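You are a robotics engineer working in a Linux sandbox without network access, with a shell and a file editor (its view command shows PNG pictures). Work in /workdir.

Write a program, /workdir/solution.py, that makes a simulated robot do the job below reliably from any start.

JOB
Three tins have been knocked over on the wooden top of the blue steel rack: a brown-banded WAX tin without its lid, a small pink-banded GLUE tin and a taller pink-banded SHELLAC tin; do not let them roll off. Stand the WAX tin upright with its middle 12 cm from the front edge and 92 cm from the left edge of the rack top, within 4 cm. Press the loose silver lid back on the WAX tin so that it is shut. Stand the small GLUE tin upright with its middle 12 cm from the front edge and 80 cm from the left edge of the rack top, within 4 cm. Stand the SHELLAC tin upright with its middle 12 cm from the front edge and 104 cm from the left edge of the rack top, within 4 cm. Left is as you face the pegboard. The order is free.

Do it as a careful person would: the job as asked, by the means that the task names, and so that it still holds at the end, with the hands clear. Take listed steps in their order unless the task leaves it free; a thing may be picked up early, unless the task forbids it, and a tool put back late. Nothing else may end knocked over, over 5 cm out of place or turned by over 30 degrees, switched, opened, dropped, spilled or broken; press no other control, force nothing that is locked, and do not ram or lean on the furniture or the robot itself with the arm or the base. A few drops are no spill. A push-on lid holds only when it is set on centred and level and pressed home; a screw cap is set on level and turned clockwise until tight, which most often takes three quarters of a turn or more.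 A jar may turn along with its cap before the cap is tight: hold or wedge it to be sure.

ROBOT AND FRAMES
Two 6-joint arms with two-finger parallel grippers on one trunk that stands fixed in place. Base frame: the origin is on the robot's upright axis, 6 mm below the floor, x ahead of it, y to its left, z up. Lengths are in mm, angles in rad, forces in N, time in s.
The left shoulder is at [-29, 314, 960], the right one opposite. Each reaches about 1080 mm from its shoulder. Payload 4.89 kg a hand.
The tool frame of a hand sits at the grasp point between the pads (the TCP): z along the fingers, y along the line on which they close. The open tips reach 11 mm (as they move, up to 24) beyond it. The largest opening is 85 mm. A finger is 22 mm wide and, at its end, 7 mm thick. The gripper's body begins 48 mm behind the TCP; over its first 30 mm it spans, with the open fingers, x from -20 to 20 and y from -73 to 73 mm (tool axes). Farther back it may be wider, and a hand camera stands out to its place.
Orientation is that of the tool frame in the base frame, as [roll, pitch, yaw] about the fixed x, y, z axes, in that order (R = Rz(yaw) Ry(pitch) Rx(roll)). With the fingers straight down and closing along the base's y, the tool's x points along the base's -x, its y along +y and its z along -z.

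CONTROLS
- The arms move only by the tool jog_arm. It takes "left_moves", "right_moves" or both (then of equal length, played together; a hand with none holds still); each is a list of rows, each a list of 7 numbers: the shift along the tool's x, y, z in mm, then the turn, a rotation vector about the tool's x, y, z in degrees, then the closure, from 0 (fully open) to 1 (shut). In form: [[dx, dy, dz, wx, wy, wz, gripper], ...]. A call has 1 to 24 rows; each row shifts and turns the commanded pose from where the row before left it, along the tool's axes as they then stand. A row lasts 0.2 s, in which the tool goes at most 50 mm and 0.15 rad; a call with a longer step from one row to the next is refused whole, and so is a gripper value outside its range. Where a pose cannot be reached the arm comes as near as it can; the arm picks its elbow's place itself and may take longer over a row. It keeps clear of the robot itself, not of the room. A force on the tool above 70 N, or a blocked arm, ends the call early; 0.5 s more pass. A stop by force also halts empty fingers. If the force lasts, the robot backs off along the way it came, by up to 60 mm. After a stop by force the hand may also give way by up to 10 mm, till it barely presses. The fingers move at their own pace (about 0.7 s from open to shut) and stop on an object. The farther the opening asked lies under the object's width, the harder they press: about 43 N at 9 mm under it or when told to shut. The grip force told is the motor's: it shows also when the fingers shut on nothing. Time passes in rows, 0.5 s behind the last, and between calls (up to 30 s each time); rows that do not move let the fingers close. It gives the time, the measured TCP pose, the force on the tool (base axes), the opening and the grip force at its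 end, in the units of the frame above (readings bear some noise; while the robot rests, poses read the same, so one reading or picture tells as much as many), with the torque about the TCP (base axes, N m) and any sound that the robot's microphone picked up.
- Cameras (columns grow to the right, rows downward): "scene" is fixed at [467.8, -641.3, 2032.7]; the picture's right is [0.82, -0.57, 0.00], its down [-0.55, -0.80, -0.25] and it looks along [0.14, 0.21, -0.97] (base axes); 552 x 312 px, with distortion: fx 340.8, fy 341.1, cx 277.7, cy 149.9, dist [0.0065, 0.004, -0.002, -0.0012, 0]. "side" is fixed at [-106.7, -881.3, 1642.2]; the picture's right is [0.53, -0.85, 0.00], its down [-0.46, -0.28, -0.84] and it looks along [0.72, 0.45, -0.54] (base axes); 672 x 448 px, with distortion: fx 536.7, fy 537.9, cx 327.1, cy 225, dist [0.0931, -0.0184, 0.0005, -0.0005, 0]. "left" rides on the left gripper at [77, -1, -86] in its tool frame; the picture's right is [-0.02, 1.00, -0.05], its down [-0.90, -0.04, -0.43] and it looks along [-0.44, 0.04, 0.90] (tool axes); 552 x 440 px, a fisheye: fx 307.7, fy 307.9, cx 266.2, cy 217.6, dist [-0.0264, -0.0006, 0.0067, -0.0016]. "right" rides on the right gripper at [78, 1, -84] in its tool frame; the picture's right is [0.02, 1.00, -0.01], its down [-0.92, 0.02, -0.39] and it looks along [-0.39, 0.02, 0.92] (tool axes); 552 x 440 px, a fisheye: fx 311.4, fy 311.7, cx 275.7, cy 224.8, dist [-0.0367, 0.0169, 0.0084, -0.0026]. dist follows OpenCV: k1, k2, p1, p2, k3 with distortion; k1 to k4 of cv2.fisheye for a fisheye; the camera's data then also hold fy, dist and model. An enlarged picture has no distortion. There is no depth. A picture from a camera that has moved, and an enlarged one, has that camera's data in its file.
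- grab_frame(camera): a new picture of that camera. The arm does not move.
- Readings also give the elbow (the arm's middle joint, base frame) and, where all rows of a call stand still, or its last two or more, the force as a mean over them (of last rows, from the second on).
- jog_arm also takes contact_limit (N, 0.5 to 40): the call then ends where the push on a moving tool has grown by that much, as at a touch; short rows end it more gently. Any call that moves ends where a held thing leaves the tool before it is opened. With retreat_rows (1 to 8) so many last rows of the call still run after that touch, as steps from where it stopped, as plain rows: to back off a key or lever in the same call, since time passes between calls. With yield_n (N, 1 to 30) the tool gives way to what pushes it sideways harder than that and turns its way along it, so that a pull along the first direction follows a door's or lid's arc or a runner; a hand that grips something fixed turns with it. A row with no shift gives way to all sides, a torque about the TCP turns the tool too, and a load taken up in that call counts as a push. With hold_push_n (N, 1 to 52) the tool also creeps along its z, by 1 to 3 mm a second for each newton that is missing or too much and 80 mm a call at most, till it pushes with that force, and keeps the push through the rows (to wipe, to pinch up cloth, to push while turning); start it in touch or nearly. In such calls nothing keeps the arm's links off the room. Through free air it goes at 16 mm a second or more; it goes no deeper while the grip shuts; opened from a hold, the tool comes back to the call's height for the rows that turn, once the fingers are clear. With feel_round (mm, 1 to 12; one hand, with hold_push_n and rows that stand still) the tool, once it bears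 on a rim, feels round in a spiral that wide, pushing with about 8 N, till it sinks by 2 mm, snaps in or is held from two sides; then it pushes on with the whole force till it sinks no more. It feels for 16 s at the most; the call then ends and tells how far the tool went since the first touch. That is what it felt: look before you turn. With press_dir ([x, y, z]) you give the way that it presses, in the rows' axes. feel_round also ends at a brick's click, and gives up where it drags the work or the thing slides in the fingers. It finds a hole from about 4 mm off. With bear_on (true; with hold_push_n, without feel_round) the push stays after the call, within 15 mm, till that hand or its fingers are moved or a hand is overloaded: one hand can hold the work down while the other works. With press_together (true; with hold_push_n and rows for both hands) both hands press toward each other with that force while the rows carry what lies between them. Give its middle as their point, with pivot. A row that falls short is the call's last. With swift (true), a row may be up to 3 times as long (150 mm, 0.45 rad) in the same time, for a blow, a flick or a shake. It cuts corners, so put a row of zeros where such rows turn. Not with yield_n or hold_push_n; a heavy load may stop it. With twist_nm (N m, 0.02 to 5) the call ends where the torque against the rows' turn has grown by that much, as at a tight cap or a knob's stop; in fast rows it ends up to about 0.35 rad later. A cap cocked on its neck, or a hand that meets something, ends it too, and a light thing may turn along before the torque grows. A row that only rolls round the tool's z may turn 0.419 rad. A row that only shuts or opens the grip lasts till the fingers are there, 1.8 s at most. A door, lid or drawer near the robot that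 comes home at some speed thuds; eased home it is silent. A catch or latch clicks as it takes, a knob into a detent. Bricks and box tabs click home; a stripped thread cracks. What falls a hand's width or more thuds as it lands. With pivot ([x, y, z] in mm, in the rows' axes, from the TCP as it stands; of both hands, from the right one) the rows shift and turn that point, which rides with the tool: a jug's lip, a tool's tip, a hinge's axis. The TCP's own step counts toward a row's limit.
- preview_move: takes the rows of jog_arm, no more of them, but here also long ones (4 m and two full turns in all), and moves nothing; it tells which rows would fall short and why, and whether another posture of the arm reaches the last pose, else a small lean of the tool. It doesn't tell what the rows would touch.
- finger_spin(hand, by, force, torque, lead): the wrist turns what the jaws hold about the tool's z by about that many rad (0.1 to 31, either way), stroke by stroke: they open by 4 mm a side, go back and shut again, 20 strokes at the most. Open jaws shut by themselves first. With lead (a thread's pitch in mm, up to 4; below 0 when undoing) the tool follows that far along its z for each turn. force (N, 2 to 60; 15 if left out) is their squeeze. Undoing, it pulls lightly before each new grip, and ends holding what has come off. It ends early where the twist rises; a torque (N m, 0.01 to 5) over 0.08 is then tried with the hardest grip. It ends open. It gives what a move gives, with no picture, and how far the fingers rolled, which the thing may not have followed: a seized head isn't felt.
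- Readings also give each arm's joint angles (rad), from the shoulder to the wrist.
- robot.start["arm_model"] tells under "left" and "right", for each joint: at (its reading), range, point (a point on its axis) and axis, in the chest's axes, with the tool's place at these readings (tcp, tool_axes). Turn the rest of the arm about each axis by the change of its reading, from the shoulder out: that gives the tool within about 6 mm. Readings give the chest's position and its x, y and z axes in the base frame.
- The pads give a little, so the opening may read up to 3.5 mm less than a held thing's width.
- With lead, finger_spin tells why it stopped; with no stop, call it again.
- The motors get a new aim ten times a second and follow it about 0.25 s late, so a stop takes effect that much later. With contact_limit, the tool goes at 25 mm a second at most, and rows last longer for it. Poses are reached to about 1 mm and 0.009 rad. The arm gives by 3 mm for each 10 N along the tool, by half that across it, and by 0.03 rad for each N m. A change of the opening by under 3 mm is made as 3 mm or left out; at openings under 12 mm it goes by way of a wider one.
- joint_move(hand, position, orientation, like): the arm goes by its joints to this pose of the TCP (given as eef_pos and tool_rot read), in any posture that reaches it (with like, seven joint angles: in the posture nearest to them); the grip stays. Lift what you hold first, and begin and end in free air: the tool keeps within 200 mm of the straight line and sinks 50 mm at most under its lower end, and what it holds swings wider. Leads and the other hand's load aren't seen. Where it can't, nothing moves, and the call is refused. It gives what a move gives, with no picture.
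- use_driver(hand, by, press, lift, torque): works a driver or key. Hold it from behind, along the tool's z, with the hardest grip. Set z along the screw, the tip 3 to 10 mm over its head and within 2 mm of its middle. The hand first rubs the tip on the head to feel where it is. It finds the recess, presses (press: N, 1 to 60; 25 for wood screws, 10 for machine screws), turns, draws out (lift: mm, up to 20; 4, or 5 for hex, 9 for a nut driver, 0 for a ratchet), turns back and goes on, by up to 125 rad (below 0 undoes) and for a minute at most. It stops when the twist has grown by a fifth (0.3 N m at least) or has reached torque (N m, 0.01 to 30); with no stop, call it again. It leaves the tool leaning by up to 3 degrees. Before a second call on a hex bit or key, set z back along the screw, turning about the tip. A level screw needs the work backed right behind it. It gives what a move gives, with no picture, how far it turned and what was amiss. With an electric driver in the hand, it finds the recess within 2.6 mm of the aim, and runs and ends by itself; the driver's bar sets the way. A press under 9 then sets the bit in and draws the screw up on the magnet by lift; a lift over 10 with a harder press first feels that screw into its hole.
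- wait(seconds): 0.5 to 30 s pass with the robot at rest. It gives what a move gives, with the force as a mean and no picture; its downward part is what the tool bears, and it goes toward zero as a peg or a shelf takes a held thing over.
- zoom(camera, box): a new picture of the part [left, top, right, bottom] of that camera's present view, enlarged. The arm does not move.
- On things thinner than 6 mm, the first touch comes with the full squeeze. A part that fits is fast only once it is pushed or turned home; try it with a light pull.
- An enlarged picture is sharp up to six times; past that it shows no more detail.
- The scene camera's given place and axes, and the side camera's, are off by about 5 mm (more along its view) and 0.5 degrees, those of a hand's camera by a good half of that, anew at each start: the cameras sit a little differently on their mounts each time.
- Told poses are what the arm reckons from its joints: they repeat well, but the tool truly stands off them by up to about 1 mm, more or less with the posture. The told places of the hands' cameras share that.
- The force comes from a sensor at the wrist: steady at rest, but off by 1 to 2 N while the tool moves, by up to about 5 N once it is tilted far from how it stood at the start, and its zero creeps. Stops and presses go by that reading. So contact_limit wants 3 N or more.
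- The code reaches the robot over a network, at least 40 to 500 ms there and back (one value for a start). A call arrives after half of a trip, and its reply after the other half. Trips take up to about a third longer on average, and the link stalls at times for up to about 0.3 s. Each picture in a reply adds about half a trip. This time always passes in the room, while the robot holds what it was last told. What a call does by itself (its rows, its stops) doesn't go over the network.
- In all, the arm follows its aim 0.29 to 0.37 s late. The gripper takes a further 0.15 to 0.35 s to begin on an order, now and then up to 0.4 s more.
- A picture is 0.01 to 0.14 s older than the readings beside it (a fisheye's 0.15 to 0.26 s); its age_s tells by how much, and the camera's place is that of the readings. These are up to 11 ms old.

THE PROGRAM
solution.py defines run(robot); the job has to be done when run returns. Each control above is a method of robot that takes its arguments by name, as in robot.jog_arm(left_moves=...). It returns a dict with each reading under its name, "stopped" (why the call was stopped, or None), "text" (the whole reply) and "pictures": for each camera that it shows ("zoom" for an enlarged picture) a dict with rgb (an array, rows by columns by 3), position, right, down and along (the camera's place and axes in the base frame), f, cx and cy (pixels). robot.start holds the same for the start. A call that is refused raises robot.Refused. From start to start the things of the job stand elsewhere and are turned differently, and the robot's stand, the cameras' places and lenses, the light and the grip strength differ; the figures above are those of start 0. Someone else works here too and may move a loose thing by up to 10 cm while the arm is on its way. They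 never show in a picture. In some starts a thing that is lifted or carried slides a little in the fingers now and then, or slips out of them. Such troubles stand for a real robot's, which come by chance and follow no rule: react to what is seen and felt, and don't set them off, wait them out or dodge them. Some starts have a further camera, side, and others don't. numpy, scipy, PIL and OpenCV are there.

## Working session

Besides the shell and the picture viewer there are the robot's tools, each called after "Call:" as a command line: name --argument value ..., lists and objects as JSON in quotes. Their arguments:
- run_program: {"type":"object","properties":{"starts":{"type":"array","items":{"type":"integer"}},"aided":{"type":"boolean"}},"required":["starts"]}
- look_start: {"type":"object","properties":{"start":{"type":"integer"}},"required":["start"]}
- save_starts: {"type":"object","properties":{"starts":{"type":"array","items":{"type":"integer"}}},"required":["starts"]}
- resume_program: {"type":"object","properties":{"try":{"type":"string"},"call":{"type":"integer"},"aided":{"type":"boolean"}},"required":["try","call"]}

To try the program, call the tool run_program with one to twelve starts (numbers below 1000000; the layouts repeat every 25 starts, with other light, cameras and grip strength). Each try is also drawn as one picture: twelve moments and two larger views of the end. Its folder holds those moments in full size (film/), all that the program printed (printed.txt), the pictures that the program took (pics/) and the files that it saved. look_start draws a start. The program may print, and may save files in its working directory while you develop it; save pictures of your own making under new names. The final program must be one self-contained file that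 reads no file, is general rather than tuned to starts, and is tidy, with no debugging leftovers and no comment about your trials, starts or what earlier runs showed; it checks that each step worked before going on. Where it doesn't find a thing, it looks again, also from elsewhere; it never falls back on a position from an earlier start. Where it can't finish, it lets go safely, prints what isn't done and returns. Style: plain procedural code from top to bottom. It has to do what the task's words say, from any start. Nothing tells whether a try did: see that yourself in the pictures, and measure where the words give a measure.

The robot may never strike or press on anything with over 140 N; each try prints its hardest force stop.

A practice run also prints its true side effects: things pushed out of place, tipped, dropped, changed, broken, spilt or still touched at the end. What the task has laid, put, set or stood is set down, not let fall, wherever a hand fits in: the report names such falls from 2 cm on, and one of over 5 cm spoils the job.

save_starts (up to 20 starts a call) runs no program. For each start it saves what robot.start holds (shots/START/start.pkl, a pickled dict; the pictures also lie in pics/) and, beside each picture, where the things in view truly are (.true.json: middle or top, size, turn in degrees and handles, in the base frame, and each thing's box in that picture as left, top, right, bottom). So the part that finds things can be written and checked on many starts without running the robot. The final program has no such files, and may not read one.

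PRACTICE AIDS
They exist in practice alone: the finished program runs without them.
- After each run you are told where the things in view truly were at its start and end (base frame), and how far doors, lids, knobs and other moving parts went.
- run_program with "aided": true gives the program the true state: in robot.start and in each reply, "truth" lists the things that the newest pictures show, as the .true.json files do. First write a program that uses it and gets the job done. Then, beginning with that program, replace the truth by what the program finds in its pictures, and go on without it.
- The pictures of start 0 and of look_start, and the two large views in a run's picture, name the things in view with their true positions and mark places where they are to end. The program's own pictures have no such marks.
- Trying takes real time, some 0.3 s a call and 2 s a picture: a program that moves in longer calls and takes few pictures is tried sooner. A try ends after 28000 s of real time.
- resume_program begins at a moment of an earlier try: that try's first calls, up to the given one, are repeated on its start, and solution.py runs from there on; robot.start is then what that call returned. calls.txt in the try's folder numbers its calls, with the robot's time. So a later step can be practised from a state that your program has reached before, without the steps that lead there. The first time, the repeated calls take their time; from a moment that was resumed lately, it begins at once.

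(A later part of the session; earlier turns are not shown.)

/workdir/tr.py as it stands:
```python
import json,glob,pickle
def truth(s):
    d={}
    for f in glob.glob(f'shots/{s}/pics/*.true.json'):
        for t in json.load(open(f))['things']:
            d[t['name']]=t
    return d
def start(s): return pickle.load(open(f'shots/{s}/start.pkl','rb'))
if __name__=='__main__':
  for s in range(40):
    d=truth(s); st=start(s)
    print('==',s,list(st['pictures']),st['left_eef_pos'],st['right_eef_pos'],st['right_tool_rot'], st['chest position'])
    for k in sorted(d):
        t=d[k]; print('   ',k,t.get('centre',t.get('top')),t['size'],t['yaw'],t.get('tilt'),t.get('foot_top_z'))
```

```bash
cd /workdir; sed -i "s/t\['size'\],t\['yaw'\]/t.get('size'),t.get('yaw')/" tr.py; python3 tr.py | grep -v chalk | head -190; cat shots/1/pics/000_side.true.json
```

```text
== 0 ['scene', 'right', 'left', 'side'] [387.0, -29.4, 1227.4] [345.7, -441.1, 1324.1] [3.142, 0.0, 3.14] [0.1, -0.0, 959.8]
    glue tin [630.0, -246.0, 945.0] [61.0, 61.0, 73.0] -90.0 0 [909.0, 982.0]
    glue tin lid [630.0, -246.0, 988.0] [62.0, 62.0, 12.0] -90.0 0 [982.0, 994.0]
    shellac tin [660.0, -822.0, 855.0] [67.0, 67.0, 108.0] -94.0 90 [821.0, 888.0]
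    steel rack top [730.0, -434.0, 821.0] [1610.0, 280.0] -90.0 None None
    wax tin [715.0, -246.0, 969.0] [67.0, 67.0, 120.0] -90.0 0 [909.0, 1029.0]
== 1 ['scene', 'right', 'left', 'side'] [383.3, -62.6, 1235.6] [453.5, -577.4, 1261.7] [3.142, 0.0, 3.142] [-0.1, -0.0, 959.9]
    glue tin [607.0, -278.0, 934.0] [61.0, 61.0, 73.0] -95.0 0 [898.0, 971.0]
    glue tin lid [607.0, -278.0, 977.0] [62.0, 62.0, 12.0] -95.0 0 [971.0, 983.0]
    grey tool bag [780.0, -813.0, 1350.0] None None None None
    oil tin [821.0, -368.0, 1316.0] [73.0, 73.0, 90.0] -170.0 0 [1271.0, 1361.0]
    oil tin lid [821.0, -368.0, 1369.0] [74.0, 74.0, 14.0] -170.0 0 [1361.0, 1376.0]
    shellac tin [580.0, -986.0, 862.0] [67.0, 67.0, 108.0] -95.0 0 [808.0, 916.0]
    steel rack top [692.0, -474.0, 808.0] [1610.0, 280.0] -95.0 None None
    wax tin [692.0, -285.0, 958.0] [67.0, 67.0, 120.0] -95.0 0 [898.0, 1018.0]
    webbing roll [808.0, -548.0, 1296.0] [86.0, 89.0, 51.0] 78.0 0 [1271.0, 1321.0]
== 2 ['scene', 'right', 'left', 'side'] [383.5, 278.2, 1335.9] [386.7, -34.7, 1253.7] [3.141, 0.0, 3.142] [-0.1, 0.1, 960.1]
    glue tin [627.0, 294.0, 846.0] [61.0, 61.0, 73.0] -45.0 0 [809.0, 882.0]
    shellac tin [995.0, -28.0, 863.0] [67.0, 67.0, 108.0] -45.0 0 [809.0, 917.0]
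    steel rack top [832.0, 233.0, 809.0] [1610.0, 280.0] -45.0 None None
    wax tin [771.0, 309.0, 842.0] [67.0, 67.0, 120.0] -118.0 90 [801.0, 883.0]
== 3 ['scene', 'right', 'left', 'side'] [466.1, 381.7, 1257.3] [383.3, -58.3, 1249.3] [-3.141, -0.002, -3.14] [-0.0, 0.0, 959.9]
    glue tin [555.0, 296.0, 947.0] [61.0, 61.0, 73.0] 140.0 0 [911.0, 984.0]
    glue tin lid [555.0, 296.0, 990.0] [62.0, 62.0, 12.0] 140.0 0 [984.0, 996.0]
    narrow paint brush [476.0, 764.0, 1309.0] [26.0, 18.0, 224.0] -46.0 0 [1197.0, 1421.0]
    oil tin [801.0, 357.0, 1326.0] [73.0, 73.0, 90.0] -67.0 0 [1281.0, 1371.0]
    oil tin lid [801.0, 357.0, 1379.0] [74.0, 74.0, 14.0] -67.0 0 [1372.0, 1386.0]
    shellac tin [1053.0, -175.0, 873.0] [67.0, 67.0, 108.0] -46.0 0 [819.0, 926.0]
    steel rack top [791.0, 200.0, 819.0] [1610.0, 280.0] -46.0 None None
    wax tin [620.0, 349.0, 971.0] [67.0, 67.0, 120.0] -44.0 0 [911.0, 1031.0]
== 4 ['scene', 'right', 'left', 'side'] [386.4, 273.8, 1289.6] [385.3, -48.2, 1262.9] [3.141, 0.0, 3.141] [0.1, 0.1, 959.8]
    glue tin [629.0, 282.0, 842.0] [61.0, 61.0, 73.0] -43.0 0 [805.0, 878.0]
    shellac tin [996.0, -14.0, 859.0] [67.0, 67.0, 108.0] -43.0 0 [805.0, 913.0]
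    steel rack top [837.0, 228.0, 805.0] [1610.0, 280.0] -43.0 None None
    wax tin [687.0, 344.0, 866.0] [67.0, 67.0, 120.0] -43.0 0 [805.0, 926.0]
== 5 ['scene', 'right', 'left', 'side'] [465.4, 312.5, 1264.1] [386.9, -19.4, 1261.9] [3.14, 0.002, 3.141] [-0.3, -0.1, 959.9]
    glue tin [640.0, 294.0, 935.0] [61.0, 61.0, 73.0] -66.0 0 [898.0, 971.0]
    glue tin lid [640.0, 294.0, 977.0] [62.0, 62.0, 12.0] -66.0 0 [972.0, 983.0]
    oil tin [844.0, 390.0, 1313.0] [73.0, 73.0, 90.0] -64.0 0 [1268.0, 1358.0]
    oil tin lid [844.0, 390.0, 1366.0] [74.0, 74.0, 14.0] -64.0 0 [1359.0, 1373.0]
    shellac tin [1024.0, -28.0, 860.0] [67.0, 67.0, 108.0] -43.0 0 [806.0, 913.0]
    steel rack top [845.0, 234.0, 806.0] [1610.0, 280.0] -43.0 None None
    wax tin [708.0, 357.0, 958.0] [67.0, 67.0, 120.0] -49.0 0 [898.0, 1019.0]
    wicks box [611.0, 386.0, 852.0] [213.0, 159.0, 92.0] -49.0 0 [806.0, 898.0]
== 6 ['scene', 'right', 'left', 'side'] [386.7, -33.9, 1193.6] [414.8, -453.4, 1263.8] [3.141, 0.0, -3.141] [-0.2, -0.1, 960.0]
    glue tin [623.0, -309.0, 946.0] [61.0, 61.0, 73.0] 24.0 0 [909.0, 982.0]
    glue tin lid [623.0, -309.0, 989.0] [62.0, 62.0, 12.0] 24.0 0 [983.0, 994.0]
    oil tin [817.0, -375.0, 1323.0] [73.0, 73.0, 90.0] -112.0 0 [1278.0, 1368.0]
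    oil tin lid [817.0, -375.0, 1376.0] [74.0, 74.0, 14.0] -112.0 0 [1368.0, 1383.0]
    shellac tin [703.0, -822.0, 869.0] [67.0, 67.0, 108.0] -91.0 0 [815.0, 923.0]
    steel rack top [700.0, -479.0, 815.0] [1610.0, 280.0] -91.0 None None
    wax tin [704.0, -295.0, 969.0] [67.0, 67.0, 120.0] -89.0 0 [909.0, 1030.0]
    webbing roll [811.0, -544.0, 1305.0] [92.0, 94.0, 54.0] 109.0 0 [1278.0, 1331.0]
== 7 ['scene', 'right', 'left', 'side'] [387.6, 19.3, 1223.9] [317.2, -352.5, 1321.3] [3.142, -0.002, 3.141] [0.1, -0.1, 960.0]
    glue tin [634.0, -141.0, 940.0] [61.0, 61.0, 73.0] -144.0 0 [903.0, 976.0]
    glue tin lid [634.0, -141.0, 982.0] [62.0, 62.0, 12.0] -144.0 0 [977.0, 988.0]
    shellac tin [744.0, -833.0, 871.0] [67.0, 67.0, 108.0] -83.0 0 [817.0, 924.0]
    steel rack top [757.0, -322.0, 817.0] [1610.0, 280.0] -83.0 None None
    wax tin [719.0, -128.0, 963.0] [67.0, 67.0, 120.0] -88.0 0 [903.0, 1024.0]
== 8 ['scene', 'right', 'left', 'side'] [352.3, 162.3, 1285.6] [370.1, -116.4, 1294.4] [3.138, 0.002, 3.141] [0.0, 0.1, 960.1]
    glue tin [644.0, 196.0, 930.0] [61.0, 61.0, 73.0] -51.0 0 [893.0, 966.0]
    glue tin lid [644.0, 196.0, 972.0] [62.0, 62.0, 12.0] -51.0 0 [967.0, 978.0]
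    shellac tin [1035.0, -235.0, 862.0] [67.0, 67.0, 108.0] -51.0 0 [808.0, 915.0]
    steel rack top [842.0, 114.0, 808.0] [1610.0, 280.0] -51.0 None None
    wax tin [710.0, 250.0, 953.0] [67.0, 67.0, 120.0] -51.0 0 [893.0, 1014.0]
== 9 ['scene', 'right', 'left', 'side'] [344.4, 180.4, 1301.3] [373.0, -106.6, 1266.2] [3.14, 0.0, -3.142] [-0.0, 0.1, 959.9]
    glue tin [667.0, 174.0, 942.0] [61.0, 61.0, 73.0] -35.0 0 [905.0, 978.0]
    shellac tin [1070.0, -350.0, 874.0] [67.0, 67.0, 108.0] -52.0 0 [820.0, 927.0]
    steel rack top [841.0, 57.0, 820.0] [1610.0, 280.0] -52.0 None None
    wax tin [713.0, 243.0, 966.0] [67.0, 67.0, 120.0] -37.0 0 [905.0, 1026.0]
== 10 ['scene', 'right', 'left', 'side'] [394.3, 263.9, 1293.1] [377.6, -90.4, 1230.9] [3.138, 0.001, 3.142] [-0.1, 0.1, 959.9]
    glue tin [592.0, 308.0, 941.0] [61.0, 61.0, 73.0] 175.0 0 [904.0, 977.0]
    glue tin lid [592.0, 308.0, 983.0] [62.0, 62.0, 12.0] 175.0 0 [978.0, 989.0]
    oil tin [803.0, 378.0, 1325.0] [73.0, 73.0, 90.0] -66.0 0 [1280.0, 1370.0]
    oil tin lid [803.0, 378.0, 1378.0] [74.0, 74.0, 14.0] -66.0 0 [1370.0, 1385.0]
    shellac tin [1054.0, -135.0, 871.0] [67.0, 67.0, 108.0] -45.0 0 [817.0, 925.0]
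    steel rack top [797.0, 222.0, 817.0] [1610.0, 280.0] -45.0 None None
    wax tin [647.0, 358.0, 964.0] [67.0, 67.0, 120.0] -47.0 0 [904.0, 1025.0]
== 11 ['scene', 'right', 'left', 'side'] [347.1, 174.1, 1319.1] [360.8, -142.0, 1304.5] [-3.141, 0.0, 3.141] [0.2, -0.1, 960.0]
    glue tin [646.0, 211.0, 938.0] [61.0, 61.0, 73.0] -50.0 0 [901.0, 974.0]
    shellac tin [1029.0, -291.0, 847.0] [67.0, 67.0, 108.0] -113.0 90 [806.0, 887.0]
    steel rack top [844.0, 131.0, 813.0] [1610.0, 280.0] -50.0 None None
    wax tin [711.0, 266.0, 961.0] [67.0, 67.0, 120.0] -50.0 0 [901.0, 1022.0]
== 12 ['scene', 'right', 'left', 'side'] [386.8, -29.3, 1213.9] [375.5, -482.5, 1276.1] [-3.142, 0.0, 3.141] [-0.1, 0.1, 960.1]
    glue tin [619.0, -345.0, 931.0] [61.0, 61.0, 73.0] 90.0 0 [895.0, 968.0]
    glue tin lid [619.0, -345.0, 974.0] [62.0, 62.0, 12.0] 90.0 0 [968.0, 980.0]
    oil tin [799.0, -470.0, 1316.0] [73.0, 73.0, 90.0] -117.0 0 [1271.0, 1361.0]
    oil tin lid [799.0, -470.0, 1369.0] [74.0, 74.0, 14.0] -117.0 0 [1362.0, 1376.0]
    shellac tin [643.0, -834.0, 841.0] [67.0, 67.0, 108.0] 180.0 90 [800.0, 883.0]
    steel rack top [674.0, -564.0, 809.0] [1610.0, 280.0] -96.0 None None
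    wax tin [711.0, -341.0, 955.0] [67.0, 67.0, 120.0] -88.0 0 [895.0, 1015.0]
    webbing roll [771.0, -654.0, 1297.0] [88.0, 91.0, 52.0] 54.0 0 [1271.0, 1323.0]
== 13 ['scene', 'right', 'left', 'side'] [381.3, -72.1, 1257.4] [413.8, -445.4, 1296.7] [-3.141, 0.0, -3.142] [-0.1, 0.0, 959.9]
    glue tin [610.0, -326.0, 841.0] [61.0, 61.0, 73.0] -1.0 90 [804.0, 879.0]
    oil tin [838.0, -402.0, 1319.0] [73.0, 73.0, 90.0] -132.0 0 [1274.0, 1364.0]
    oil tin lid [838.0, -402.0, 1372.0] [74.0, 74.0, 14.0] -132.0 0 [1365.0, 1379.0]
    shellac tin [644.0, -902.0, 845.0] [67.0, 67.0, 108.0] -20.0 90 [798.0, 892.0]
    steel rack top [712.0, -496.0, 812.0] [1610.0, 280.0] -92.0 None None
    wax tin [696.0, -377.0, 845.0] [67.0, 67.0, 120.0] -3.0 90 [804.0, 886.0]
    webbing roll [821.0, -565.0, 1300.0] [90.0, 93.0, 53.0] 123.0 0 [1274.0, 1327.0]
== 14 ['scene', 'right', 'left', 'side'] [387.6, -23.2, 1225.6] [303.9, -470.8, 1317.1] [3.142, 0.0, 3.142] [0.0, -0.2, 959.8]
    glue tin [604.0, -279.0, 851.0] [61.0, 61.0, 73.0] -9.0 90 [815.0, 886.0]
    shellac tin [649.0, -855.0, 874.0] [67.0, 67.0, 108.0] -90.0 0 [820.0, 928.0]
    steel rack top [720.0, -409.0, 820.0] [1610.0, 280.0] -90.0 None None
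    wax tin [677.0, -295.0, 854.0] [67.0, 67.0, 120.0] 0.0 90 [807.0, 901.0]
== 15 ['scene', 'right', 'left', 'side'] [394.0, 264.2, 1293.0] [374.7, -100.9, 1289.0] [3.138, 0.001, 3.141] [0.1, -0.2, 959.9]
    glue tin [625.0, 228.0, 850.0] [61.0, 61.0, 73.0] -49.0 0 [814.0, 887.0]
    shellac tin [1097.0, -249.0, 868.0] [67.0, 67.0, 108.0] -49.0 0 [814.0, 921.0]
    steel rack top [837.0, 157.0, 814.0] [1610.0, 280.0] -49.0 None None
    wax tin [717.0, 218.0, 847.0] [67.0, 67.0, 120.0] 23.0 90 [800.0, 894.0]
== 16 ['scene', 'right', 'left', 'side'] [386.0, -42.6, 1264.9] [381.8, -409.9, 1310.8] [-3.141, 0.0, -3.14] [0.1, 0.0, 960.0]
    glue tin [606.0, -277.0, 861.0] [61.0, 61.0, 73.0] -92.0 0 [824.0, 898.0]
    oil tin [824.0, -381.0, 1332.0] [73.0, 73.0, 90.0] -160.0 0 [1287.0, 1377.0]
    oil tin lid [824.0, -381.0, 1385.0] [74.0, 74.0, 14.0] -160.0 0 [1377.0, 1392.0]
    shellac tin [605.0, -988.0, 878.0] [67.0, 67.0, 108.0] -92.0 0 [824.0, 932.0]
    steel rack top [698.0, -471.0, 824.0] [1610.0, 280.0] -92.0 None None
    wax tin [690.0, -281.0, 885.0] [67.0, 67.0, 120.0] -92.0 0 [824.0, 945.0]
== 17 ['scene', 'right', 'left', 'side'] [332.4, 200.3, 1323.9] [465.2, -94.3, 1201.2] [3.14, 0.002, 3.14] [-0.1, 0.2, 960.0]
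    glue tin [639.0, 228.0, 956.0] [61.0, 61.0, 73.0] -80.0 0 [920.0, 993.0]
    glue tin lid [639.0, 228.0, 999.0] [62.0, 62.0, 12.0] -80.0 0 [993.0, 1005.0]
    shellac tin [1036.0, -193.0, 876.0] [67.0, 67.0, 108.0] -49.0 0 [823.0, 930.0]
    steel rack top [841.0, 137.0, 823.0] [1610.0, 280.0] -49.0 None None
    wax tin [699.0, 290.0, 980.0] [67.0, 67.0, 120.0] -49.0 0 [920.0, 1040.0]
== 18 ['scene', 'right', 'left', 'side'] [424.8, 209.8, 1270.8] [450.4, -148.4, 1219.2] [-3.141, 0.002, -3.142] [0.0, -0.1, 960.1]
    glue tin [599.0, 193.0, 843.0] [61.0, 61.0, 73.0] -43.0 91 [799.0, 886.0]
    shellac tin [1067.0, -117.0, 867.0] [67.0, 67.0, 108.0] -47.0 0 [813.0, 920.0]
    steel rack top [847.0, 146.0, 813.0] [1610.0, 280.0] -47.0 None None
    wax tin [707.0, 274.0, 957.0] [67.0, 67.0, 120.0] -47.0 0 [897.0, 1017.0]
== 19 ['scene', 'right', 'left', 'side'] [382.2, -67.5, 1226.7] [403.9, -443.0, 1278.5] [-3.14, -0.002, -3.14] [0.2, 0.1, 959.9]
    glue tin [557.0, -341.0, 851.0] [61.0, 61.0, 73.0] -7.0 90 [815.0, 887.0]
    oil tin [823.0, -411.0, 1328.0] [73.0, 73.0, 90.0] -169.0 0 [1283.0, 1373.0]
    oil tin lid [823.0, -411.0, 1380.0] [74.0, 74.0, 14.0] -169.0 0 [1373.0, 1388.0]
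    shellac tin [595.0, -1004.0, 874.0] [67.0, 67.0, 108.0] -94.0 0 [820.0, 928.0]
    steel rack top [703.0, -516.0, 820.0] [1610.0, 280.0] -94.0 None None
    wax tin [726.0, -397.0, 854.0] [67.0, 67.0, 120.0] 175.0 90 [807.0, 901.0]
    webbing roll [816.0, -605.0, 1307.0] [82.0, 84.0, 48.0] 122.0 0 [1283.0, 1331.0]
== 20 ['scene', 'right', 'left', 'side'] [367.2, 300.2, 1314.1] [386.3, -26.2, 1193.7] [-3.141, -0.002, -3.141] [-0.0, 0.1, 960.0]
    glue tin [557.0, 338.0, 943.0] [61.0, 61.0, 73.0] -128.0 0 [906.0, 979.0]
    glue tin lid [557.0, 338.0, 985.0] [62.0, 62.0, 12.0] -128.0 0 [980.0, 991.0]
    oil tin [779.0, 450.0, 1323.0] [73.0, 73.0, 90.0] -60.0 0 [1278.0, 1368.0]
    oil tin lid [779.0, 450.0, 1376.0] [74.0, 74.0, 14.0] -60.0 0 [1369.0, 1383.0]
    shellac tin [1034.0, 51.0, 869.0] [67.0, 67.0, 108.0] -39.0 0 [816.0, 923.0]
    steel rack top [790.0, 294.0, 816.0] [1610.0, 280.0] -39.0 None None
    wax tin [614.0, 398.0, 966.0] [67.0, 67.0, 120.0] -39.0 0 [906.0, 1026.0]
== 21 ['scene', 'right', 'left', 'side'] [359.7, 310.3, 1336.2] [383.2, -60.6, 1223.9] [3.142, 0.0, 3.142] [0.0, 0.0, 959.9]
    glue tin [609.0, 306.0, 854.0] [61.0, 61.0, 73.0] -46.0 0 [818.0, 891.0]
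    shellac tin [1051.0, -93.0, 872.0] [67.0, 67.0, 108.0] -45.0 0 [818.0, 925.0]
    steel rack top [816.0, 244.0, 818.0] [1610.0, 280.0] -45.0 None None
    wax tin [701.0, 289.0, 850.0] [67.0, 67.0, 120.0] 38.0 90 [809.0, 891.0]
== 22 ['scene', 'right', 'left', 'side'] [385.0, -50.3, 1192.5] [379.4, -466.9, 1234.0] [-3.142, 0.0, -3.141] [0.1, -0.2, 960.1]
    glue tin [644.0, -283.0, 948.0] [61.0, 61.0, 73.0] 3.0 0 [911.0, 984.0]
    glue tin lid [644.0, -283.0, 990.0] [62.0, 62.0, 12.0] 3.0 0 [985.0, 996.0]
    shellac tin [627.0, -1005.0, 868.0] [67.0, 67.0, 108.0] -92.0 0 [814.0, 922.0]
    steel rack top [715.0, -498.0, 814.0] [1610.0, 280.0] -92.0 None None
    wax tin [722.0, -270.0, 971.0] [67.0, 67.0, 120.0] -90.0 0 [911.0, 1031.0]
== 23 ['scene', 'right', 'left', 'side'] [349.5, 169.1, 1316.9] [364.0, -132.0, 1279.2] [-3.142, 0.0, -3.141] [0.1, -0.0, 960.0]
    glue tin [654.0, 221.0, 942.0] [61.0, 61.0, 73.0] -149.0 0 [905.0, 978.0]
    shellac tin [1103.0, -278.0, 866.0] [67.0, 67.0, 108.0] -49.0 0 [812.0, 920.0]
    steel rack top [859.0, 105.0, 812.0] [1610.0, 280.0] -49.0 None None
    wax tin [695.0, 284.0, 965.0] [67.0, 67.0, 120.0] -39.0 0 [905.0, 1026.0]
== 24 ['scene', 'right', 'left', 'side'] [437.3, 438.4, 1198.8] [326.6, -455.2, 1301.0] [-3.141, 0.0, -3.14] [0.1, -0.1, 960.1]
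    glue tin [618.0, -200.0, 941.0] [61.0, 61.0, 73.0] 155.0 0 [904.0, 978.0]
    medium paint brush [856.0, 302.0, 1310.0] [36.0, 18.0, 224.0] -86.0 0 [1198.0, 1422.0]
    screws box [802.0, 394.0, 1057.0] [142.0, 84.0, 53.0] -87.0 0 [1030.0, 1083.0]
    shellac tin [728.0, -755.0, 874.0] [67.0, 67.0, 108.0] -86.0 0 [821.0, 928.0]
    steel rack top [740.0, -411.0, 821.0] [1610.0, 280.0] -86.0 None None
    wax tin [703.0, -193.0, 965.0] [67.0, 67.0, 120.0] -94.0 0 [904.0, 1025.0]
    wide paint brush [850.0, 390.0, 1308.0] [50.0, 18.0, 224.0] -86.0 0 [1196.0, 1420.0]
== 25 ['scene', 'right', 'left', 'side'] [385.2, -46.3, 1227.4] [376.9, -459.7, 1287.9] [-3.141, 0.0, 3.141] [-0.2, 0.1, 960.0]
    glue tin [630.0, -245.0, 945.0] [61.0, 61.0, 73.0] -90.0 0 [909.0, 982.0]
    glue tin lid [630.0, -245.0, 988.0] [62.0, 62.0, 12.0] -90.0 0 [982.0, 994.0]
    shellac tin [660.0, -822.0, 855.0] [67.0, 67.0, 108.0] -94.0 90 [821.0, 888.0]
    steel rack top [730.0, -434.0, 821.0] [1610.0, 280.0] -90.0 None None
    wax tin [715.0, -246.0, 969.0] [67.0, 67.0, 120.0] -90.0 0 [909.0, 1029.0]
== 26 ['scene', 'right', 'left', 'side'] [384.3, -53.2, 1214.7] [440.6, -485.9, 1255.9] [-3.14, 0.001, -3.14] [-0.0, -0.1, 960.1]
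    glue tin [607.0, -278.0, 934.0] [61.0, 61.0, 73.0] -95.0 0 [898.0, 971.0]
    glue tin lid [607.0, -278.0, 977.0] [62.0, 62.0, 12.0] -95.0 0 [971.0, 983.0]
    oil tin [821.0, -368.0, 1316.0] [73.0, 73.0, 90.0] -170.0 0 [1271.0, 1361.0]
    oil tin lid [821.0, -368.0, 1369.0] [74.0, 74.0, 14.0] -170.0 0 [1361.0, 1376.0]
    shellac tin [580.0, -986.0, 862.0] [67.0, 67.0, 108.0] -95.0 0 [808.0, 916.0]
    steel rack top [692.0, -473.0, 808.0] [1610.0, 280.0] -95.0 None None
    wax tin [692.0, -284.0, 958.0] [67.0, 67.0, 120.0] -95.0 0 [898.0, 1018.0]
    webbing roll [808.0, -548.0, 1296.0] [86.0, 89.0, 51.0] 78.0 0 [1271.0, 1321.0]
== 27 ['scene', 'right', 'left', 'side'] [369.0, 297.9, 1340.8] [385.6, -36.2, 1215.9] [3.14, 0.0, 3.142] [0.1, 0.0, 960.1]
    glue tin [627.0, 294.0, 846.0] [61.0, 61.0, 73.0] -45.0 0 [809.0, 882.0]
    shellac tin [995.0, -28.0, 863.0] [67.0, 67.0, 108.0] -45.0 0 [809.0, 917.0]
    steel rack top [832.0, 233.0, 809.0] [1610.0, 280.0] -45.0 None None
    wax tin [771.0, 309.0, 842.0] [67.0, 67.0, 120.0] -118.0 90 [801.0, 883.0]
== 28 ['scene', 'right', 'left', 'side'] [417.8, 373.6, 1301.9] [380.5, -77.5, 1240.1] [3.141, 0.0, 3.14] [0.0, -0.1, 960.0]
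    glue tin [555.0, 296.0, 947.0] [61.0, 61.0, 73.0] 140.0 0 [911.0, 984.0]
{"time_s": 0.0, "things": [{"name": "wax tin", "centre": [692.0, -285.0, 958.0], "size": [67.0, 67.0, 120.0], "yaw": -95.0, "tilt": 0, "foot_top_z": [898.0, 1018.0], "box": [367, 138, 390, 176]}, {"name": "steel rack top", "top": [692.0, -474.0, 808.0], "size": [1610.0, 280.0], "yaw": -95.0}, {"name": "glue tin", "centre": [607.0, -278.0, 934.0], "size": [61.0, 61.0, 73.0], "yaw": -95.0, "tilt": 0, "foot_top_z": [898.0, 971.0], "box": [344, 153, 363, 171]}, {"name": "shellac tin", "centre": [580.0, -986.0, 862.0], "size": [67.0, 67.0, 108.0], "yaw": -95.0, "tilt": 0, "foot_top_z": [808.0, 916.0], "box": [293, 377, 319, 398]}, {"name": "webbing roll", "centre": [808.0, -548.0, 1296.0], "size": [86.0, 89.0, 51.0], "yaw": 78.0, "tilt": 0, "foot_top_z": [1271.0, 1321.0]}, {"name": "chalk paint tin lid", "centre": [796.0, -666.0, 1135.0], "size": [72.0, 72.0, 17.0], "yaw": 4.0, "tilt": 0, "foot_top_z": [1126.0, 1143.0]}, {"name": "chalk paint tin lid", "centre": [815.0, -517.0, 1135.0], "size": [72.0, 72.0, 17.0], "yaw": -48.0, "tilt": 0, "foot_top_z": [1126.0, 1143.0]}, {"name": "chalk paint tin lid", "centre": [788.0, -760.0, 1135.0], "size": [72.0, 72.0, 17.0], "yaw": -82.0, "tilt": 0, "foot_top_z": [1126.0, 1143.0]}, {"name": "chalk paint tin", "centre": [796.0, -666.0, 1072.0], "size": [71.0, 71.0, 108.0], "yaw": 4.0, "tilt": 0, "foot_top_z": [1018.0, 1126.0]}, {"name": "glue tin lid", "centre": [607.0, -278.0, 977.0], "size": [62.0, 62.0, 12.0], "yaw": -95.0, "tilt": 0, "foot_top_z": [971.0, 983.0], "box": [345, 142, 363, 157]}, {"name": "grey tool bag", "centre": [780.0, -813.0, 1350.0], "corners": [[811.0, -959.0, 1283.0], [824.0, -672.0, 1283.0], [750.0, -666.0, 1356.0], [727.0, -952.0, 1404.0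]], "top_z": 1440.0, "box": [386, 185, 400, 263]}, {"name": "chalk paint tin", "centre": [815.0, -517.0, 1072.0], "size": [71.0, 71.0, 108.0], "yaw": -48.0, "tilt": 0, "foot_top_z": [1018.0, 1126.0]}, {"name": "chalk paint tin lid", "centre": [808.0, -399.0, 1135.0], "size": [72.0, 72.0, 17.0], "yaw": -89.0, "tilt": 0, "foot_top_z": [1126.0, 1143.0]}, {"name": "chalk paint tin", "centre": [788.0, -760.0, 1072.0], "size": [71.0, 71.0, 108.0], "yaw": -82.0, "tilt": 0, "foot_top_z": [1018.0, 1126.0]}, {"name": "oil tin", "centre": [821.0, -368.0, 1316.0], "size": [73.0, 73.0, 90.0], "yaw": -170.0, "tilt": 0, "foot_top_z": [1271.0, 1361.0]}, {"name": "oil tin lid", "centre": [821.0, -368.0, 1369.0], "size": [74.0, 74.0, 14.0], "yaw": -170.0, "tilt": 0, "foot_top_z": [1361.0, 1376.0]}]}
```

```bash
cd /workdir; cat > geo.py <<'E'
import numpy as np, cv2
def project(p, P):
    P=np.asarray(P,float); d=P-np.asarray(p['position'])
    x=d@np.asarray(p['right']); y=d@np.asarray(p['down']); z=d@np.asarray(p['along'])
    fx=p['f']; fy=p.get('fy',fx); k=p.get('dist'); m=p.get('model')
    if m=='fisheye':
        r=np.hypot(x,y)+1e-12; th=np.arctan2(r,z); t2=th*th
        td=th*(1+t2*(k[0]+t2*(k[1]+t2*(k[2]+t2*k[3]))))
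        u=td*x/r; v=td*y/r
    else:
        z=np.maximum(z,1e-3)
        u=x/z; v=y/z
        if k is not None:
            r2=np.minimum(u*u+v*v,2); g=1+r2*(k[0]+r2*(k[1]+r2*k[4]))
            u,v=u*g+2*k[2]*u*v+k[3]*(r2+2*u*u), v*g+k[2]*(r2+2*v*v)+2*k[3]*u*v
    return np.stack([fx*u+p['cx'],fy*v+p['cy']],-1)
E
python3 - <<'E'
from tr import *; from geo import *
for grp in range(3):
  ims=[]
  for s in range(grp*9,min(25,grp*9+9)):
    st=start(s); p=st['pictures']['side']
    im=p['rgb'][:,:,::-1].copy(); im=cv2.resize(im,(672,448))
    cv2.putText(im,str(s),(10,30),0,1,(0,0,255),2); ims.append(im)
    print(s,p['rgb'].shape,p['position'],st['pictures']['scene']['position'],st['pictures']['scene']['rgb'].shape,st['pictures']['scene']['f'],st['pictures']['left']['rgb'].shape,st['pictures']['left']['f'],st['pictures']['left']['model'])
  while len(ims)<9: ims.append(ims[0]*0)
  cv2.imwrite(f'/tmp/m{grp}.png',np.vstack([np.hstack(ims[i*3:i*3+3]) for i in range(3)]))
E
```

```text
0 (448, 672, 3) [-106.7 -881.3 1642.2] [ 467.8 -641.3 2032.7] (312, 552, 3) 340.8 (440, 552, 3) 307.7 fisheye
1 (448, 672, 3) [  684.2 -1167.8  1832.5] [ 575.7 -169.9 2000. ] (312, 552, 3) 301.1 (440, 552, 3) 315.9 fisheye
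2 (448, 672, 3) [1453.9 -550.5 1794.8] [ 807.1 -222.5 1905.8] (312, 552, 3) 291.6 (440, 552, 3) 290.1 fisheye
3 (448, 672, 3) [1070.9 -406.4 1819.6] [ 795.9   99.2 1996.8] (312, 552, 3) 268.6 (440, 552, 3) 299.9 fisheye
4 (448, 672, 3) [1009.  -481.4 1696. ] [ 828.   281.4 1935.9] (312, 552, 3) 373.6 (440, 552, 3) 314.4 fisheye
5 (448, 672, 3) [1365.7 -516.  1894.6] [ 630.7  270.  1901.2] (312, 552, 3) 297.5 (440, 552, 3) 292.4 fisheye
6 (448, 672, 3) [  585.9 -1386.9  1928.8] [ 691.5 -264.8 1968.5] (312, 552, 3) 437.3 (440, 552, 3) 306.2 fisheye
7 (448, 672, 3) [ 602.1  523.9 2009.3] [ 806.7 -667.5 1998.6] (312, 552, 3) 222.1 (440, 552, 3) 307.3 fisheye
8 (448, 672, 3) [1231.2 -454.  1742.6] [ 701.5 -313.  2001.6] (312, 552, 3) 326.7 (440, 552, 3) 310.1 fisheye
9 (448, 672, 3) [ 1523.7 -1082.6  2223.6] [ 681.4  148.5 2008.4] (312, 552, 3) 320.1 (440, 552, 3) 316.6 fisheye
10 (448, 672, 3) [ 347.3  456.1 1816.5] [ 748.8   44.4 2001.3] (312, 552, 3) 258.6 (440, 552, 3) 295.9 fisheye
11 (448, 672, 3) [ 339.3 -823.8 1632. ] [ 699.8 -191.1 2060.5] (312, 552, 3) 356.1 (440, 552, 3) 296.7 fisheye
12 (448, 672, 3) [ 683.4  168.7 1730. ] [ 558.9  -78.2 2285.3] (312, 552, 3) 428.7 (440, 552, 3) 318.2 fisheye
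13 (448, 672, 3) [ 768.7  334.4 2072.7] [ 660.9 -512.  2057.5] (312, 552, 3) 424.4 (440, 552, 3) 312.2 fisheye
14 (448, 672, 3) [  655.2 -1083.5  1800.9] [ 659.8 -368.  2037.9] (312, 552, 3) 432.8 (440, 552, 3) 309.6 fisheye
15 (448, 672, 3) [ 796.1 -802.1 1720.5] [ 750.6 -283.6 2045.8] (312, 552, 3) 305.5 (440, 552, 3) 299.1 fisheye
16 (448, 672, 3) [  363.8 -1325.6  1669.6] [ 492.7 -478.7 2094.8] (312, 552, 3) 397.0 (440, 552, 3) 306.1 fisheye
17 (448, 672, 3) [ 322.3  586.8 1697. ] [ 822.5 -180.4 1996.6] (312, 552, 3) 265.4 (440, 552, 3) 282.7 fisheye
18 (448, 672, 3) [1087.9 -572.6 1724. ] [ 965.8 -373.8 2289.2] (312, 552, 3) 384.0 (440, 552, 3) 308.3 fisheye
19 (448, 672, 3) [  313.2 -1323.7  1667.5] [ 497.  -813.5 2051.1] (312, 552, 3) 252.7 (440, 552, 3) 290.5 fisheye
20 (448, 672, 3) [ 431.7  639.7 1780.9] [ 854.7  157.3 1975.9] (312, 552, 3) 255.5 (440, 552, 3) 301.9 fisheye
21 (448, 672, 3) [1160.6 -527.8 1670. ] [ 921.5  185.6 1998.8] (312, 552, 3) 312.7 (440, 552, 3) 286.3 fisheye
22 (448, 672, 3) [ 620.3  318.  1543.5] [ 767.5 -270.1 1997. ] (312, 552, 3) 437.3 (440, 552, 3) 295.9 fisheye
23 (448, 672, 3) [ 238.1  261.5 1848.8] [ 860.3  -49.3 2036.2] (312, 552, 3) 252.6 (440, 552, 3) 290.8 fisheye
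24 (448, 672, 3) [ 631.  -855.1 1972.8] [ 677.4   36.4 2174.6] (312, 552, 3) 441.7 (440, 552, 3) 296.5 fisheye
```

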